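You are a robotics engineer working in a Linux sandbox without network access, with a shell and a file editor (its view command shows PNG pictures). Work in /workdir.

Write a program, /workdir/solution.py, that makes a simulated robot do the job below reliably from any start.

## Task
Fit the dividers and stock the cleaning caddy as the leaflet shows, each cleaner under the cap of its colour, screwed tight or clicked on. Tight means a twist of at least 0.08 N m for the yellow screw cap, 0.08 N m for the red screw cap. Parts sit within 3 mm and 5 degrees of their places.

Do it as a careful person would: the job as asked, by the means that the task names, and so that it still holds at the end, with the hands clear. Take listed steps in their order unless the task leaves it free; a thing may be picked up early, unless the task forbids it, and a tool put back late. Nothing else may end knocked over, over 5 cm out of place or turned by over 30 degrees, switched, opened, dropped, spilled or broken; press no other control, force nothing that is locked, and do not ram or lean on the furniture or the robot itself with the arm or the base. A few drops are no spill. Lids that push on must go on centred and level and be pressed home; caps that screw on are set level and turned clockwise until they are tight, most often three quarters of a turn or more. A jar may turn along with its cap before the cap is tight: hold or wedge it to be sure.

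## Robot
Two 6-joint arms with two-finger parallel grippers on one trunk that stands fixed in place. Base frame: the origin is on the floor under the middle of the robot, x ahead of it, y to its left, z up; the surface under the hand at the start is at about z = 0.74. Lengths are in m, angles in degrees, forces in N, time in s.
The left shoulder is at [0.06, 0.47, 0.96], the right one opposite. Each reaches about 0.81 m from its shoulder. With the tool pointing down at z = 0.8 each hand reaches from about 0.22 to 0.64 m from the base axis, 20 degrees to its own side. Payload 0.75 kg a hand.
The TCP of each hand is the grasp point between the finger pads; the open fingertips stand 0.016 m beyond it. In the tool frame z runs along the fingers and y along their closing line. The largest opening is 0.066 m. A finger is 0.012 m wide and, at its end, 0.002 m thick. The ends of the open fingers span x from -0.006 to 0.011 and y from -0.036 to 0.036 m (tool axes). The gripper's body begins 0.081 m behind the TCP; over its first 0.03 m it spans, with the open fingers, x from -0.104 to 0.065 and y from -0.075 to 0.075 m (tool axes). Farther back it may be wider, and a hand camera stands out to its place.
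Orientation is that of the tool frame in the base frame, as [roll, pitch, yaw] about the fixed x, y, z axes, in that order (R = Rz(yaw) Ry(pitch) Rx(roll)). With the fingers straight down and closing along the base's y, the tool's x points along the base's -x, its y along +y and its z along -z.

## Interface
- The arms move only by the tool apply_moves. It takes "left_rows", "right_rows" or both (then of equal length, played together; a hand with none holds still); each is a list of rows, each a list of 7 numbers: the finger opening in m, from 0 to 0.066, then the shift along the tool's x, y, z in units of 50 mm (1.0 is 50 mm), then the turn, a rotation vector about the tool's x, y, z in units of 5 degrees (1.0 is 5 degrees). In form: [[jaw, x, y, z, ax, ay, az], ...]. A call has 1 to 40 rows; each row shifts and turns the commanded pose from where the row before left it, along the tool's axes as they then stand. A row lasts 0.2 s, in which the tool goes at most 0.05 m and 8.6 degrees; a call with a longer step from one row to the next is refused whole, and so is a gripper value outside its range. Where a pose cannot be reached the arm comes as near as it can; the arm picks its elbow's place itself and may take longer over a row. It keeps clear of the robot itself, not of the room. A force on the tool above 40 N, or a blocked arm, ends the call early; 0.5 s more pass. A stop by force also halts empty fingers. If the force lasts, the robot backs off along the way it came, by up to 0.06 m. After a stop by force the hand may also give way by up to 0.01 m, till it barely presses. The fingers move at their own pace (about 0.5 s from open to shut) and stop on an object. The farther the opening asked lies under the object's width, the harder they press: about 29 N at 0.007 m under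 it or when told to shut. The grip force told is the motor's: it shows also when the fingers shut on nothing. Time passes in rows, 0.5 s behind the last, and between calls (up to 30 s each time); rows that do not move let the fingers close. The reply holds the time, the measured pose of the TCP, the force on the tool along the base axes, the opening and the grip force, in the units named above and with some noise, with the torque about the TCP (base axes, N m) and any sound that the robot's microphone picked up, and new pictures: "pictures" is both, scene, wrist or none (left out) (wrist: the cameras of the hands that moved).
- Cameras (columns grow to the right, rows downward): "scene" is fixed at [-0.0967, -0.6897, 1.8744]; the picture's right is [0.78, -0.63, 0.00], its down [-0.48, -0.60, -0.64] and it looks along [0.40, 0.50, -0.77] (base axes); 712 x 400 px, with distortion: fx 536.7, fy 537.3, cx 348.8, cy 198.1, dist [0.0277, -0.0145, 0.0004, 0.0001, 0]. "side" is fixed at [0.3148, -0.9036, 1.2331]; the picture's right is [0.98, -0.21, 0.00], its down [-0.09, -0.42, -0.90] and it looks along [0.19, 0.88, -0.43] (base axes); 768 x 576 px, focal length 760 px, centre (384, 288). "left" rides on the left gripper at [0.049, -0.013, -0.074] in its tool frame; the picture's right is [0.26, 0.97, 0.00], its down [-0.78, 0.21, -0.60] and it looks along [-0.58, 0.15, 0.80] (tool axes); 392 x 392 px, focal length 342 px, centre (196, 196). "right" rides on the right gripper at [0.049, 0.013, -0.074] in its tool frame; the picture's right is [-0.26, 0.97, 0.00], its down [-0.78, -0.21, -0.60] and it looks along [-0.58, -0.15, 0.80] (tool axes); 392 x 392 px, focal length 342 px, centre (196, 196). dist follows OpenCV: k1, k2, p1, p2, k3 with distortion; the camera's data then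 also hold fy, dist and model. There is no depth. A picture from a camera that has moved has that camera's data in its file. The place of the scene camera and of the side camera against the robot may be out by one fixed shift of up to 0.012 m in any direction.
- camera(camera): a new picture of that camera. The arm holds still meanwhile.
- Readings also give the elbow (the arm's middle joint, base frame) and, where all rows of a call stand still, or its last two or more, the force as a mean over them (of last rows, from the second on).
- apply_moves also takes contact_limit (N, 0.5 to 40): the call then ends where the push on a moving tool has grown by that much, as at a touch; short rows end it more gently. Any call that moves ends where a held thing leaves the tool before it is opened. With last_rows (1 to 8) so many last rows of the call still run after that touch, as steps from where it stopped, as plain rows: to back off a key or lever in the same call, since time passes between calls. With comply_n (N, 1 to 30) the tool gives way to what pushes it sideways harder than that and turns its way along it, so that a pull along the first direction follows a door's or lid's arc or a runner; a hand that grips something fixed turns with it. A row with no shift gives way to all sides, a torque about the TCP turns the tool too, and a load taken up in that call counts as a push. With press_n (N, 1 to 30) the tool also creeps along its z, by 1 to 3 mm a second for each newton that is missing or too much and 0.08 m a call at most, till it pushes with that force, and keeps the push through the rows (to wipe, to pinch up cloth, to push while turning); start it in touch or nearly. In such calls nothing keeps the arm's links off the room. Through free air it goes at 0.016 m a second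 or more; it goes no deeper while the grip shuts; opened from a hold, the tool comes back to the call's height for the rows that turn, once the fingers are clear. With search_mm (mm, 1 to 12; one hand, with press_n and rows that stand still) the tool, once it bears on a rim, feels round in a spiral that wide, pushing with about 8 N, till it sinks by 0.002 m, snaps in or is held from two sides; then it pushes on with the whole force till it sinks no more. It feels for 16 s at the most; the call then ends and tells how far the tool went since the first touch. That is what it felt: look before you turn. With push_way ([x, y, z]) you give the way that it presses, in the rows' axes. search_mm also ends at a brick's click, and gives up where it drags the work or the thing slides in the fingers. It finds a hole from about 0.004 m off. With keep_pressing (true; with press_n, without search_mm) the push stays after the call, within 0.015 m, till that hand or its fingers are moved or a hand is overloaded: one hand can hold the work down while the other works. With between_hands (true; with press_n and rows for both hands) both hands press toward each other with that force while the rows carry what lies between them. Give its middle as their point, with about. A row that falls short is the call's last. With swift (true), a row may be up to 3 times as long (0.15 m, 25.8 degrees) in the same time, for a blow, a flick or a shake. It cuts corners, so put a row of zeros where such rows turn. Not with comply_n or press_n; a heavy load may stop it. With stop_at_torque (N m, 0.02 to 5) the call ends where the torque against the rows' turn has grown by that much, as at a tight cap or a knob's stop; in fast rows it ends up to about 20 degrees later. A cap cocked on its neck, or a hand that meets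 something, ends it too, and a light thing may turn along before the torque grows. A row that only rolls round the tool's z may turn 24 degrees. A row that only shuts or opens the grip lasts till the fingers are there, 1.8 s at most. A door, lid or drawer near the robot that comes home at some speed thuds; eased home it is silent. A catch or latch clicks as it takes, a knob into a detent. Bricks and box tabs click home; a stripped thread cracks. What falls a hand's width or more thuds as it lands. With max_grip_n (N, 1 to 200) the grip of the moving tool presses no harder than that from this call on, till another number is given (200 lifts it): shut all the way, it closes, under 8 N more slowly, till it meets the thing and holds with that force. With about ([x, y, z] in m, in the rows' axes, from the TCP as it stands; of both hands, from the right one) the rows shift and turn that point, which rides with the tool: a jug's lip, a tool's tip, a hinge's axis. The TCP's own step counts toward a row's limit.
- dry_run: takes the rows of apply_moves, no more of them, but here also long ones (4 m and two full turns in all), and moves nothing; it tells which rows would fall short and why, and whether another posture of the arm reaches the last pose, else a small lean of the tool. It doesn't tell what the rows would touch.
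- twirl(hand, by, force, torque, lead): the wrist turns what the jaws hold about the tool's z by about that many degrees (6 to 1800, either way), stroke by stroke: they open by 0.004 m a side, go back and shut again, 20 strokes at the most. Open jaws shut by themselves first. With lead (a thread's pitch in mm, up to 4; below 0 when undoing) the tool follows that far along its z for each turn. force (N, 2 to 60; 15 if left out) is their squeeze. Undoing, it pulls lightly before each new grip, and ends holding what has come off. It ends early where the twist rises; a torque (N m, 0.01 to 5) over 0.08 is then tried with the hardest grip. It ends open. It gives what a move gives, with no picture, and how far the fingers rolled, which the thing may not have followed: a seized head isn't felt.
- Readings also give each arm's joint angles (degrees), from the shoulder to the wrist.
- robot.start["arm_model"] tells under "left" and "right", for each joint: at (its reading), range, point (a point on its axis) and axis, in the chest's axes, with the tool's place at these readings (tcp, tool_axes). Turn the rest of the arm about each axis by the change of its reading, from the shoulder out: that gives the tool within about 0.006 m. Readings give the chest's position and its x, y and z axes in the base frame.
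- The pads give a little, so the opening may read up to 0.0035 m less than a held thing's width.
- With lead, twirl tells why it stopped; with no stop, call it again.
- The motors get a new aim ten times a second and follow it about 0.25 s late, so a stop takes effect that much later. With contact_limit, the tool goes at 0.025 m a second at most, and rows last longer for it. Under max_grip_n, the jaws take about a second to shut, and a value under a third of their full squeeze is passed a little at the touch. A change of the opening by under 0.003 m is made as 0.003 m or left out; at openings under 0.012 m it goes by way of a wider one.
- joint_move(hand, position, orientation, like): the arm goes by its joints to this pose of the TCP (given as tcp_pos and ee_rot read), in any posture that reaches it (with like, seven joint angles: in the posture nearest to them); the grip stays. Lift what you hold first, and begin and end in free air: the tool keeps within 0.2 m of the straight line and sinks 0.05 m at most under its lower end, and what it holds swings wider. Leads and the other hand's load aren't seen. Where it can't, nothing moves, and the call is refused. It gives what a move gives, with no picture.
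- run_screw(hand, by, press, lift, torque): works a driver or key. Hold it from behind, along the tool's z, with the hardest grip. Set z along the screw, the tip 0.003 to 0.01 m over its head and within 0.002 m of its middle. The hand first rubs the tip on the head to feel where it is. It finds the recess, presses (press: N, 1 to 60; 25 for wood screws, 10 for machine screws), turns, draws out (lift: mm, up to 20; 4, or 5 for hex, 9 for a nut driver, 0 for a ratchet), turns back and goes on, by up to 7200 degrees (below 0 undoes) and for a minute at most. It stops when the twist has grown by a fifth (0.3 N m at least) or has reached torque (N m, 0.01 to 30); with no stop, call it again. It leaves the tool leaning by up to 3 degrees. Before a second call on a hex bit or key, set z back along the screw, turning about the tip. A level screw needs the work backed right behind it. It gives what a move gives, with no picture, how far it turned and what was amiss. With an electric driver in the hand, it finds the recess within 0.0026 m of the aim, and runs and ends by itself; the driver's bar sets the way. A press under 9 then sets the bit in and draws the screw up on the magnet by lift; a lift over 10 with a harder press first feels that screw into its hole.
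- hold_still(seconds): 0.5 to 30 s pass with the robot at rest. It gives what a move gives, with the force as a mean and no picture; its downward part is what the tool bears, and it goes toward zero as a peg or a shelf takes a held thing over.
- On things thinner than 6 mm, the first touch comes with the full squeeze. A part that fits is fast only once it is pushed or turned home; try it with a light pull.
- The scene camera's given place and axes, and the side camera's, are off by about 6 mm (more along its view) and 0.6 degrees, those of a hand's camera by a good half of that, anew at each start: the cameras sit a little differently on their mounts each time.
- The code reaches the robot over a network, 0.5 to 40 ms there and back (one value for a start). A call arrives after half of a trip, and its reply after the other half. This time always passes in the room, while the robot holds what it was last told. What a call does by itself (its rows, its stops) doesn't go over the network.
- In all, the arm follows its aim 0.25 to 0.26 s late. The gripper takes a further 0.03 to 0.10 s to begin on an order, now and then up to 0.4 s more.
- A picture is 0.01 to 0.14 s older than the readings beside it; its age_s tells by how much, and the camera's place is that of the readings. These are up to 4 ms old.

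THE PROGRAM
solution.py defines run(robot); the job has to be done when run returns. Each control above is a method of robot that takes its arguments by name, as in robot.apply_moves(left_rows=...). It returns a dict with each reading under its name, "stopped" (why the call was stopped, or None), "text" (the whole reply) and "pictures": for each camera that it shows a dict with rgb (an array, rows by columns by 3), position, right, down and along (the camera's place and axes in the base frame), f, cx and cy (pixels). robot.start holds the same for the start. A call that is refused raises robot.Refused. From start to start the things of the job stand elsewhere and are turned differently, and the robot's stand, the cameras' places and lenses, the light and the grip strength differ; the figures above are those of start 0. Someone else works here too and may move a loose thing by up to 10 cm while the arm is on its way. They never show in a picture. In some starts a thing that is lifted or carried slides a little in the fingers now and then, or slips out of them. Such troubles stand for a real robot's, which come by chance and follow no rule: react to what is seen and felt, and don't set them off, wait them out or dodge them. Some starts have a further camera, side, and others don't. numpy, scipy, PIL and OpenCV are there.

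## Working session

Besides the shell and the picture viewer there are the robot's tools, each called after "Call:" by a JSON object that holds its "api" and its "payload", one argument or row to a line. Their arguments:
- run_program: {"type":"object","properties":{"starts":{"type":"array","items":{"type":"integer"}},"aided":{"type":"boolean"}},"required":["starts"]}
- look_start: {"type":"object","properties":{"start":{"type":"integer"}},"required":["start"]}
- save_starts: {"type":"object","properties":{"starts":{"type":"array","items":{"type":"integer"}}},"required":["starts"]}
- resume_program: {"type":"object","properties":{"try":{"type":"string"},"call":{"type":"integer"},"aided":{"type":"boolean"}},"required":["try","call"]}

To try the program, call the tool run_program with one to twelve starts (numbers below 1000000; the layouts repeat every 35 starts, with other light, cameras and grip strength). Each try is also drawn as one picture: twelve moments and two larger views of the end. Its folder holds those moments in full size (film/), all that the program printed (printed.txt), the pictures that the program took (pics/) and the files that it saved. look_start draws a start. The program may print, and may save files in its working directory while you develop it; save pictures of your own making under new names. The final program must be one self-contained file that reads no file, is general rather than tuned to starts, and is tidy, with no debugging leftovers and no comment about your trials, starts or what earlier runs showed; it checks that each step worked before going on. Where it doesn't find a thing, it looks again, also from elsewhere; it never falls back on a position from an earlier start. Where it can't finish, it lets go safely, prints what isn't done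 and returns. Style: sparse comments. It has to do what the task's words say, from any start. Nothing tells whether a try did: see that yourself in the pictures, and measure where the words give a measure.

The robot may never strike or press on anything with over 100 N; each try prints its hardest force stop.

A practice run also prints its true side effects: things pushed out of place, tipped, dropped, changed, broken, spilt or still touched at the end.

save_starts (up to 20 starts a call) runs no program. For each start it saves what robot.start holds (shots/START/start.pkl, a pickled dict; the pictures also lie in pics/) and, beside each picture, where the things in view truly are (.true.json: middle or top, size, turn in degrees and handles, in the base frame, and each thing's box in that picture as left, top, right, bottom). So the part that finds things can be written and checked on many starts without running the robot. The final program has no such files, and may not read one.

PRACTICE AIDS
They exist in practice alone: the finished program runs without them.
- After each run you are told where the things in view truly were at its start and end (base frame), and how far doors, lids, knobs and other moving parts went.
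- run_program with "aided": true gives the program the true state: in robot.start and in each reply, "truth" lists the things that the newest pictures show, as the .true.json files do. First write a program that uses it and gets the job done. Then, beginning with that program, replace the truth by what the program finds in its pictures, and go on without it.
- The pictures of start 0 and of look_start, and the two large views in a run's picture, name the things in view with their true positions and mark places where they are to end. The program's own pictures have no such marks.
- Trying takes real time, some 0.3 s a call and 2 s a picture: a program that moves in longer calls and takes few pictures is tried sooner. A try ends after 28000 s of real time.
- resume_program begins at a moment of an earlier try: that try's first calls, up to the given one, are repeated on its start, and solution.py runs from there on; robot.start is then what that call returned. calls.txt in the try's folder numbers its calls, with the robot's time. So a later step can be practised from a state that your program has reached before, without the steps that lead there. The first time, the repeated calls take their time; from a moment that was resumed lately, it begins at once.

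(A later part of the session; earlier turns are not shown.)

Call:
{"api": "run_program", "payload": {
  "starts": [4053,4066,4055,4056],
  "aided": true
}}

```text
start 4053: the program ran to its end; ended at 1108 s after 845 calls; force stops 0; side effects: none; picture: runs/050_start4053/film.png
truly, at the start (base frame, m): cleaning caddy middle [0.555, -0.136, 0.771], turned 171.0 degrees; long divider middle [0.668, 0.17, 0.772], turned -90.0 degrees; short divider middle [0.628, 0.17, 0.772], turned -90.0 degrees; short divider middle [0.588, 0.17, 0.772], turned -90.0 degrees; yellow bottle middle [0.492, -0.455, 0.8], turned -90.0 degrees; blue can middle [0.492, -0.295, 0.807], turned -90.0 degrees; orange can middle [0.588, -0.375, 0.807], turned -90.0 degrees; green shaker middle [0.588, -0.455, 0.792], turned -90.0 degrees; purple shaker middle [0.588, -0.295, 0.792], turned -90.0 degrees; red bottle middle [0.492, -0.375, 0.8], turned -90.0 degrees; yellow screw cap middle [0.446, 0.161, 0.753], turned -63.0 degrees; blue spray cap middle [0.526, 0.092, 0.76], turned -90.0 degrees; orange spray cap middle [0.433, 0.337, 0.756], turned -58.0 degrees; green shaker lid middle [0.526, 0.17, 0.751], turned -90.0 degrees; purple shaker lid middle [0.448, 0.092, 0.751], turned -90.0 degrees; red screw cap middle [0.526, 0.248, 0.753], turned -90.0 degrees
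truly, at the end (base frame, m): cleaning caddy middle [0.308, 0.024, 0.771], turned -90.0 degrees; long divider middle [0.668, 0.17, 0.772], turned -90.0 degrees; short divider middle [0.628, 0.17, 0.772], turned -90.0 degrees; short divider middle [0.588, 0.17, 0.772], turned -90.0 degrees; yellow bottle middle [0.326, -0.268, 0.767], turned 175.0 degrees; blue can middle [0.396, -0.326, 0.768], turned -13.0 degrees; orange can middle [0.345, -0.041, 0.807], turned 67.0 degrees; green shaker middle [0.274, 0.092, 0.792], turned -80.0 degrees; purple shaker middle [0.517, -0.313, 0.771], turned 53.0 degrees; red bottle middle [0.273, -0.045, 0.8], turned 179.0 degrees; yellow screw cap middle [0.446, 0.161, 0.753], turned -63.0 degrees; blue spray cap middle [0.526, 0.092, 0.76], turned -90.0 degrees; orange spray cap middle [0.433, 0.337, 0.756], turned -58.0 degrees; green shaker lid middle [0.526, 0.17, 0.751], turned -90.0 degrees; purple shaker lid middle [0.448, 0.092, 0.751], turned -90.0 degrees; red screw cap middle [0.526, 0.248, 0.753], turned -90.0 degrees
DROP yellow ([0.334, -0.267, 0.767], 90) 65
=== stock yellow bottle False call 194
DROP blue ([0.412, -0.281, 0.772], 103) 216
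=== stock blue can False call 345
DROP orange ([0.329, -0.417, 0.765], 90) 369
DROP orange ([0.413, -0.184, 0.765], 90) 418
DROP green ([0.41, -0.178, 0.788], 0) 491
DROP green ([0.507, -0.12, 0.767], 90) 518
DROP purple ([0.517, -0.313, 0.771], 90) 589
=== stock purple shaker False call 710
DROP red ([0.413, -0.231, 0.799], 44) 732
DROP red ([0.401, -0.135, 0.767], 90) 763
{'stopped on the way: stopped in row 10 (right hand): the held ': 1, 'TEST drop': 9, 'the right hand has no way to go': 8, 'no grip on the blue can is in reach': 8, 'the purple shaker is not where it was': 8}

start 4066: the program ran to its end; ended at 1218 s after 911 calls; force stops 0; side effects: none; picture: runs/050_start4066/film.png
truly, at the start (base frame, m): cleaning caddy middle [0.505, -0.151, 0.771], turned -94.0 degrees; long divider middle [0.668, 0.12, 0.772], turned -90.0 degrees; short divider middle [0.628, 0.12, 0.772], turned -90.0 degrees; short divider middle [0.588, 0.12, 0.772], turned -90.0 degrees; yellow bottle middle [0.48, -0.504, 0.8], turned -89.0 degrees; blue can middle [0.477, -0.344, 0.807], turned -89.0 degrees; orange can middle [0.574, -0.422, 0.807], turned -89.0 degrees; green shaker middle [0.576, -0.502, 0.792], turned -89.0 degrees; purple shaker middle [0.573, -0.342, 0.792], turned -89.0 degrees; red bottle middle [0.478, -0.424, 0.8], turned -89.0 degrees; yellow screw cap middle [0.448, 0.12, 0.753], turned -90.0 degrees; blue spray cap middle [0.526, 0.042, 0.76], turned -90.0 degrees; orange spray cap middle [0.448, 0.198, 0.76], turned -90.0 degrees; green shaker lid middle [0.526, 0.12, 0.751], turned -90.0 degrees; purple shaker lid middle [0.448, 0.042, 0.751], turned -90.0 degrees; red screw cap middle [0.526, 0.198, 0.753], turned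 -90.0 degrees
truly, at the end (base frame, m): cleaning caddy middle [0.299, 0.027, 0.771], turned -90.0 degrees; long divider middle [0.668, 0.12, 0.772], turned -90.0 degrees; short divider middle [0.628, 0.12, 0.772], turned -90.0 degrees; short divider middle [0.588, 0.12, 0.772], turned -90.0 degrees; yellow bottle middle [0.332, 0.096, 0.8], turned 180.0 degrees; blue can middle [0.334, 0.03, 0.807], turned -154.0 degrees; orange can middle [0.331, -0.041, 0.807], turned 103.0 degrees; green shaker middle [0.223, -0.53, 0.767], turned 21.0 degrees; purple shaker middle [0.265, 0.027, 0.792], turned 64.0 degrees; red bottle middle [0.428, -0.436, 0.78], turned 1.0 degrees; yellow screw cap middle [0.448, 0.12, 0.753], turned -90.0 degrees; blue spray cap middle [0.526, 0.042, 0.76], turned -90.0 degrees; orange spray cap middle [0.448, 0.198, 0.76], turned -90.0 degrees; green shaker lid middle [0.526, 0.12, 0.751], turned -90.0 degrees; purple shaker lid middle [0.448, 0.042, 0.751], turned -90.0 degrees; red screw cap middle [0.526, 0.198, 0.753], turned -90.0 degrees
DROP yellow ([0.392, -0.238, 0.767], 90) 44
DROP yellow ([0.369, -0.407, 0.796], 0) 92
DROP blue ([0.403, -0.174, 0.765], 90) 151
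DROP blue ([0.509, -0.342, 0.773], 97) 198
DROP orange ([0.217, -0.273, 0.765], 90) 305
DROP orange ([0.484, -0.131, 0.765], 90) 410
DROP green ([0.223, -0.53, 0.767], 90) 487
=== stock green shaker False call 616
DROP purple ([0.577, -0.255, 0.767], 90) 640
DROP purple ([0.387, -0.211, 0.788], 0) 687
DROP red ([0.52, -0.2, 0.767], 90) 740
DROP red ([0.428, -0.436, 0.78], 82) 787
=== stock red bottle False call 901
{'TEST drop': 11, 'no grip on the orange can is in reach': 2, 'stopped on the way: stopped in row 7 (right hand): the held t': 1, 'the green shaker does not lie as it seemed to': 6, 'no grip on the green shaker is in reach': 1, 'stopped on the way: out of reach': 1, 'the right hand has no way to go': 7}

start 4055: the program ran to its end; ended at 1125 s after 859 calls; force stops 0; side effects: none; picture: runs/050_start4055/film.png
truly, at the start (base frame, m): cleaning caddy middle [0.52, -0.1, 0.771], turned -90.0 degrees; long divider middle [0.668, 0.17, 0.772], turned -90.0 degrees; short divider middle [0.628, 0.17, 0.772], turned -90.0 degrees; short divider middle [0.588, 0.17, 0.772], turned -90.0 degrees; yellow bottle middle [0.492, -0.455, 0.8], turned -90.0 degrees; blue can middle [0.492, -0.295, 0.807], turned -90.0 degrees; orange can middle [0.588, -0.375, 0.807], turned -90.0 degrees; green shaker middle [0.588, -0.455, 0.792], turned -90.0 degrees; purple shaker middle [0.588, -0.295, 0.792], turned -90.0 degrees; red bottle middle [0.492, -0.375, 0.8], turned -90.0 degrees; yellow screw cap middle [0.448, 0.329, 0.749], turned 51.0 degrees; blue spray cap middle [0.526, 0.092, 0.76], turned -90.0 degrees; orange spray cap middle [0.448, 0.248, 0.76], turned -90.0 degrees; green shaker lid middle [0.526, 0.17, 0.751], turned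 -90.0 degrees; purple shaker lid middle [0.448, 0.092, 0.751], turned -90.0 degrees; red screw cap middle [0.526, 0.248, 0.753], turned -90.0 degrees
truly, at the end (base frame, m): cleaning caddy middle [0.303, 0.031, 0.771], turned -89.0 degrees; long divider middle [0.668, 0.17, 0.772], turned -90.0 degrees; short divider middle [0.628, 0.17, 0.772], turned -90.0 degrees; short divider middle [0.588, 0.17, 0.772], turned -90.0 degrees; yellow bottle middle [0.335, 0.1, 0.8], turned 0.0 degrees; blue can middle [0.209, -0.197, 0.765], turned -18.0 degrees; orange can middle [0.338, -0.031, 0.807], turned 160.0 degrees; green shaker middle [0.601, -0.35, 0.771], turned -48.0 degrees; purple shaker middle [0.268, 0.029, 0.792], turned -72.0 degrees; red bottle middle [0.27, -0.039, 0.8], turned 0.0 degrees; yellow screw cap middle [0.448, 0.329, 0.749], turned 51.0 degrees; blue spray cap middle [0.526, 0.092, 0.76], turned -90.0 degrees; orange spray cap middle [0.448, 0.248, 0.76], turned -90.0 degrees; green shaker lid middle [0.526, 0.17, 0.751], turned -90.0 degrees; purple shaker lid middle [0.448, 0.092, 0.751], turned -90.0 degrees; red screw cap middle [0.526, 0.248, 0.753], turned -90.0 degrees
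DROP yellow ([0.366, -0.112, 0.796], 0) 44
DROP yellow ([0.623, -0.183, 0.767], 90) 72
DROP blue ([0.209, -0.197, 0.765], 90) 171
=== stock blue can False call 326
DROP orange ([0.513, -0.153, 0.765], 90) 349
DROP orange ([0.322, -0.202, 0.765], 90) 396
DROP green ([0.6, -0.35, 0.771], 90) 469
=== stock green shaker False call 598
DROP purple ([0.528, -0.125, 0.767], 90) 622
DROP purple ([0.382, -0.252, 0.788], 0) 670
DROP red ([0.513, -0.329, 0.771], 90) 721
DROP red ([0.464, -0.41, 0.81], 31) 768
{'TEST drop': 10, 'no grip on the blue can is in reach': 8, 'no grip on the green shaker is in reach': 8, 'the fingers missed the red bottle': 1}

start 4056: the program ran to its end; ended at 1117 s after 857 calls; force stops 0; side effects: none; picture: runs/050_start4056/film.png
truly, at the start (base frame, m): cleaning caddy middle [0.448, -0.124, 0.771], turned -172.0 degrees; long divider middle [0.668, 0.17, 0.772], turned -90.0 degrees; short divider middle [0.628, 0.17, 0.772], turned -90.0 degrees; short divider middle [0.588, 0.17, 0.772], turned -90.0 degrees; yellow bottle middle [0.482, -0.45, 0.8], turned -89.0 degrees; blue can middle [0.481, -0.29, 0.807], turned -89.0 degrees; orange can middle [0.577, -0.369, 0.807], turned -89.0 degrees; green shaker middle [0.578, -0.449, 0.792], turned -89.0 degrees; purple shaker middle [0.577, -0.289, 0.792], turned -89.0 degrees; red bottle middle [0.481, -0.37, 0.8], turned -89.0 degrees; yellow screw cap middle [0.429, 0.341, 0.749], turned -66.0 degrees; blue spray cap middle [0.526, 0.092, 0.76], turned -90.0 degrees; orange spray cap middle [0.452, 0.193, 0.76], turned 179.0 degrees; green shaker lid middle [0.526, 0.17, 0.751], turned -90.0 degrees; purple shaker lid middle [0.448, 0.092, 0.751], turned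 -90.0 degrees; red screw cap middle [0.526, 0.248, 0.753], turned -90.0 degrees
truly, at the end (base frame, m): cleaning caddy middle [0.294, 0.043, 0.771], turned -91.0 degrees; long divider middle [0.668, 0.17, 0.772], turned -90.0 degrees; short divider middle [0.628, 0.17, 0.772], turned -90.0 degrees; short divider middle [0.588, 0.17, 0.772], turned -90.0 degrees; yellow bottle middle [0.33, 0.114, 0.8], turned -1.0 degrees; blue can middle [0.327, 0.043, 0.807], turned 21.0 degrees; orange can middle [0.201, -0.178, 0.765], turned 176.0 degrees; green shaker middle [0.221, -0.347, 0.767], turned 27.0 degrees; purple shaker middle [0.259, 0.043, 0.792], turned -133.0 degrees; red bottle middle [0.26, -0.025, 0.8], turned 178.0 degrees; yellow screw cap middle [0.429, 0.341, 0.749], turned -66.0 degrees; blue spray cap middle [0.526, 0.092, 0.76], turned -90.0 degrees; orange spray cap middle [0.452, 0.193, 0.76], turned 179.0 degrees; green shaker lid middle [0.526, 0.17, 0.751], turned -90.0 degrees; purple shaker lid middle [0.448, 0.092, 0.751], turned -90.0 degrees; red screw cap middle [0.526, 0.248, 0.753], turned -90.0 degrees
DROP yellow ([0.338, -0.347, 0.767], 90) 51
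DROP yellow ([0.398, -0.393, 0.777], 84) 98
DROP blue ([0.374, -0.169, 0.765], 90) 172
DROP blue ([0.399, -0.181, 0.765], 90) 220
DROP orange ([0.201, -0.178, 0.765], 90) 295
=== stock orange can False call 424
DROP green ([0.221, -0.347, 0.767], 90) 447
=== stock green shaker False call 578
DROP purple ([0.579, -0.352, 0.771], 90) 601
DROP purple ([0.389, -0.243, 0.767], 90) 663
DROP red ([0.362, -0.32, 0.767], 90) 741
DROP red ([0.479, -0.255, 0.78], 83) 789
{'TEST drop': 10, 'no grip on the orange can is in reach': 8, 'no grip on the green shaker is in reach': 8, 'the purple shaker is not where it was': 1}
```

```bash
cd /workdir && ls && wc -l src/*.py && cat src/jk_right.py
```

```text
__pycache__
at.py
bias.py
build.py
cal.py
calposes.pkl
cams.py
dev.py
devrun.py
dims.json
dry.py
e1.py
e2.py
e3.py
e4.py
e5.py
e6.py
e7.py
ed.py
ends
final_033.py
final_035.py
final_036.py
final_045.py
g.sh
judge.py
kin.py
lib.py
lint.py
models0.py
mont.py
ov.py
p1.py
pics
pv.py
quiet.txt
rec.py
runs
s.sh
shadow.py
shots
solution.py
src
src_020
src_026
src_027
src_028
src_029
src_030
src_031
src_032
src_033
src_034
src_035
src_036
src_045
start0
t1.py
t10.py
t11.py
t12.py
t13.py
t14.py
t15.py
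t16.py
t17.py
t18.py
t19.py
t2.py
t20.py
t21.py
t22.py
t23.py
t24.py
t25.py
t26.py
t27.py
t28.py
t29.py
t3.py
t30.py
t31.py
t32.py
t33.py
t34.py
t35.py
t36.py
t37.py
t38.py
t39.py
t4.py
t40.py
t41.py
t42.py
t43.py
t44.py
t5.py
t50.py
t51.py
t52.py
t53.py
t54.py
t55.py
t56.py
t57.py
t58.py
t59.py
t6.py
t60.py
t61.py
t62.py
t63.py
t7.py
t8.py
t9.py
top.py
truth.py
v
views.py
x1.py
x10.py
x2.py
x3.py
x4.py
x5.py
x6.py
x7.py
x8.py
x9.py
   129 src/a_geom.py
    82 src/b_things.py
   239 src/c_pic.py
   113 src/d_belief.py
   151 src/e_arm.py
   323 src/f_scene.py
   276 src/g_body.py
   118 src/h_search.py
   240 src/i_handle.py
   142 src/j_place.py
   243 src/jj_retrieve.py
    72 src/jk_right.py
   142 src/k_caps.py
   296 src/l_job.py
  2566 total
FREE_SPOTS = list(product((0.33, 0.29, 0.37), (-0.27, -0.35, -0.43)))


class Righting(Retrieving):
    """Standing a cleaner up that has fallen over."""

    def tell_ends(self, arm, cleaner):
        """Look at one end of a lying cleaner: it is the foot if it is painted, and the top if it is metal."""
        centre, axis, options = cleaner.centre(), cleaner.pose[:3, 2], []
        screens = [(thing.solids, thing.where()) for thing in self.known() if thing is not cleaner]
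        for cost, T in self.vantages(arm, centre, self.bearing(arm, centre), 0, 0.3, 120):
            lens = carry(T, arm.camera.pose[:3, 3])
            facing = axis @ (lens - centre) / norm(lens - centre)
            end = centre + np.sign(facing) * axis * cleaner.height / 2
            options.append((0.002 * cost - min(abs(facing), 0.7) * self.sight(lens, end[None], screens), T))
        self.travel(arm, self.first_clear(arm, sorted(options, key=lambda option: option[0])))
        pic = self.shoot(arm)
        if self.study(arm, pic, [cleaner]).get(cleaner, 0) < GOOD_FIT or not cleaner.lies():
            raise Trouble(f"the {cleaner.name} does not lie as it seemed to")
        T = inv(arm.camera.where()) @ cleaner.pose
        top_is_near = carry(T, cleaner.middle) @ T[:3, 2] < 0
        ring = pic.project(carry(T, lathe((0.01, top_is_near * cleaner.painted))))
        print('   ends',top_is_near,sample(pic.paint[cleaner.paint], ring[None]).mean(),cleaner.centre()/MM,cleaner.pose[:3,2]); tr(self,cleaner.name)  # dbg
        if cleaner.kind != "bottle" and top_is_near == (sample(pic.paint[cleaner.paint], ring[None]).mean() > 0.5):
            cleaner.pose = cleaner.pose @ frame(UP * cleaner.painted, about(0, np.pi))

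    @staticmethod
    def cross_grips(cleaner):
        """Ways to take a lying cleaner; the more the fingers lean toward its foot, the less they will once it stands."""
        R, rolls = cleaner.pose[:3, :3], range(-12, 13, 6) if cleaner.kind == "bottle" else range(-35, 36, 7)
        for height, lean, roll, turn in product((60, 74), range(-40, 46, 5), rolls, (0, np.pi)):
            axes = pointing(np.arctan2(-R[1, 2], -R[0, 2]), lean * DEG, roll * DEG) @ about(2, turn)
            yield gripping(height - lean + 3 * abs(roll), UP * height * MM, R.T @ axes, 2 * cleaner.half[0], OPEN)

    def righting(self, arm, cleaner):
        """A grip and a free place to stand the cleaner on; failing that, to lay it on for a better grip."""
        body = np.vstack([solid.verts for solid in GRIPPER])

        def suits(tool, spare):
            return (all(arm.joints(raised(tool, dz), 3 * DEG) is not None for dz in (0, 0.025))
                    and min(self.hand_room(tool, OPEN, cleaner), carry(tool, body)[:, 2].min() - TABLE - 0.015) > spare)

        places = [(k, standing(*spot, TABLE, yaw * DEG)) for k, spot in enumerate(FREE_SPOTS) for yaw in range(0, 360, 30)]
        places += [(200 + k, lying(*spot, TABLE + cleaner.half[0], yaw * DEG) @ frame(-cleaner.middle))
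                   for k, spot in enumerate(FREE_SPOTS) for yaw in (90, -90)]
        outline = np.vstack([skin(solid, 0.015) for solid in cleaner.solids])
        places = [(cost, place) for cost, place in places if self.room(carry(place, outline), [cleaner]) > 0.035]
        options = [(grip.cost + cost, grip, place) for grip in self.cross_grips(cleaner)
                   if suits(cleaner.pose @ grip.tool, 2 * MM) for cost, place in places]
        for _, grip, place in sorted(options, key=lambda option: option[0]):
            if suits(place @ grip.tool, 0.015):
                return grip, place
        raise Trouble(f"no grip on the {cleaner.name} is in reach")

    def stand_up(self, arm, cleaner):
        """Set a cleaner on its foot if it lies, or if it is still in the grip that took it from there."""
        for _ in range(4):
            if cleaner.lies():
                self.tell_ends(arm, cleaner)
                grip, place = self.righting(arm, cleaner)
                print('   righting',grip.cost,grip.point/MM,tilt(cleaner.pose@grip.tool)/DEG,tilt(place@grip.tool)/DEG,place[:3,3],tilt(place)/DEG,arm.joints(cleaner.pose@grip.tool)/DEG,arm.joints(place@grip.tool)/DEG)  # dbg
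                self.grasp(arm, cleaner, grip)
                cleaner.origin, cleaner.seat = place, None
                self.move(arm, self.drawn_in(arm, raised(arm.where(), 0.05)), pace=0.015)
            elif arm.held is None or cleaner.seat is not None:
                return
            cleaner.slide(1)
            self.look(arm, [cleaner])
            self.put_back(arm)
            tr(self,cleaner.name)  # dbg
            self.seek(arm, cleaner)
        raise Trouble(f"the {cleaner.name} does not stay upright")
```

```bash
cd /workdir && diff -r src_045 src | grep -v '^Only' | head -400
```

```text
diff -r src_045/a_geom.py src/a_geom.py
4c4
< from itertools import product
---
> from itertools import combinations_with_replacement, product
35a36,39
> 
> 
> def lying(x, y, z, yaw):
>     return frame((x, y, z), rot(UP * yaw) @ rot((0, np.pi / 2, 0)))
diff -r src_045/d_belief.py src/d_belief.py
93a94
>         self.painted = max(solid.verts[:, 2].max() for solid in solids if solid.paint == paint)
100a102,104
> 
>     def lies(self):
>         return self.parent is None and tilt(self.pose) > 60 * DEG
diff -r src_045/f_scene.py src/f_scene.py
2a3,5
> # how far a guess may be off in height, lean and heading
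> LEEWAY = {"caddy": (0.2, 0.1, 8), "divider": (1, 0.7, 8), "rack": (0.5, 0.2, 6), "bottle": (1.5, 0.2, 12),
>           "fallen": (5, 6, 8)}
174a178,199
>     def lying_guesses(self, C, pic, cleaner):
>         """Lay a cleaner, either way round, along each patch of its paint, or along two that its label may part."""
>         mask, level = self.unclaimed(C, pic, cleaner), TABLE + TRAY + cleaner.half[0]
>         _, labels, stats, _ = cv2.connectedComponentsWithStats(cv2.medianBlur(mask.astype(np.uint8), 5))
>         large = [k for k in 1 + np.argsort(-stats[1:, cv2.CC_STAT_AREA])[:4] if stats[k, cv2.CC_STAT_AREA] > 300]
>         for pair in combinations_with_replacement(large, 2):
>             blob = np.argwhere(np.isin(labels, pair))[:, ::-1]
>             centre, sides, angle = cv2.minAreaRect(np.float32(self.on_level(C, pic, blob, level)[:, :2]))
>             if 0.8 < max(sides) / cleaner.painted < 1.8 and min(sides) < 0.09 and 0.15 < centre[0] < 0.75:
>                 for yaw in np.radians([angle, angle + 180]) + np.pi / 2 * (sides[1] > sides[0]):
>                     yield lying(*centre, level, yaw) @ frame(-UP * cleaner.painted / 2), blob
> 
>     def fallen_guesses(self, C, pic, cleaner, upright):
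>         """A cleaner that has fallen may lie; and standing or lying, it may be propped on its tray's rim."""
>         def propped(T, turn):
>             return frame(5 * MM * UP) @ T @ frame(cleaner.middle, rot(turn)) @ frame(-cleaner.middle)
> 
>         flat = list(self.lying_guesses(C, pic, cleaner))
>         return (flat + [(propped(T, (0, slope * DEG, 0)), blob) for T, blob in flat for slope in (10, -10)]
>                 + [(propped(T, np.eye(3)[axis] * slope * DEG), blob)
>                    for T, blob in upright for axis, slope in product((0, 1), (15, -15))])
> 
237c262
<         """Search a picture for a thing, wherever it may stand."""
---
>         """Search a picture for a thing, wherever it may stand; a cleaner that has got lost may have fallen."""
240,241d264
<         sigmas = {"caddy": spread(50, 0.2, 0.1, 8), "divider": spread(50, 1, 0.7, 8), "rack": spread(50, 0.5, 0.2, 6),
<                   "bottle": spread(50, 1.5, 0.2, 12)}.get(thing.kind, spread(50, 2, 0.2, 0.5))
243a267,268
>         if thing in self.cleaners and thing.pose is not None:
>             guesses += self.fallen_guesses(C, pic, thing, guesses)
244a270,271
>             fallen = tilt(T) > DEG
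>             sigmas = spread(50, *LEEWAY.get("fallen" if fallen else thing.kind, (2, 0.2, 0.5)))
252c279
<             merit = fit.share * ramp(shown, 0.45, 0.65) * fill
---
>             merit = fit.share * ramp(shown, 0.45, 0.65) * fill * (0.72 if fallen else 1)
257c284
<                 best = merit, T[2, 3], thing.pose, fit
---
>                 best = merit, T, sigmas, thing.pose, fit
262,264c289,291
<         _, foot, found, fit = best
<         sight = found[:3, 3] - C[:3, 3]
<         thing.put(standing(*C[:3, 3] + sight * (foot - C[2, 3]) / sight[2], heading(found)), sigmas)
---
>         _, guess, sigmas, found, fit = best
>         sight, turn = found[:3, 3] - C[:3, 3], about(2, heading(found @ inv(guess)))
>         thing.put(frame(C[:3, 3] + sight * (guess - C)[2, 3] / sight[2], turn @ guess[:3, :3]), sigmas)
274a302,303
>                     if a in self.cleaners and a.lies():
>                         continue
diff -r src_045/i_handle.py src/i_handle.py
60c60
<         return tool @ frame(-distance * UP) if thing.fallen else raised(tool, distance)
---
>         return tool @ frame(-distance * UP) if thing.fallen or thing.lies() else raised(tool, distance)
118c118
<         hover = STAND_OFF if thing.fallen else max(thing.height - grip.point[2], 0.008) + 0.03
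---
>         hover = STAND_OFF if thing.fallen or thing.lies() else max(thing.height - grip.point[2], 0.008) + 0.03
diff -r src_045/jj_retrieve.py src/jj_retrieve.py
221c221
<             flat, far = tilt(divider.where()) > 60 * DEG, norm((divider.centre() - self.left.shoulder)[:2]) > 0.61
---
>             flat, far = divider.lies(), norm((divider.centre() - self.left.shoulder)[:2]) > 0.61
diff -r src_045/k_caps.py src/k_caps.py
6c6
< class Capping(Retrieving):
---
> class Capping(Righting):
43c43
<             if norm(off[:2]) < 3 * MM and off[2] < 4.5 * MM and norm(off[3:5]) < 5 * DEG:
---
>             if norm(off[:2]) < 3 * MM and off[2] < 2.5 * MM and norm(off[3:5]) < 5 * DEG:
diff -r src_045/l_job.py src/l_job.py
118a119
>         self.stand_up(arm, cleaner)
```

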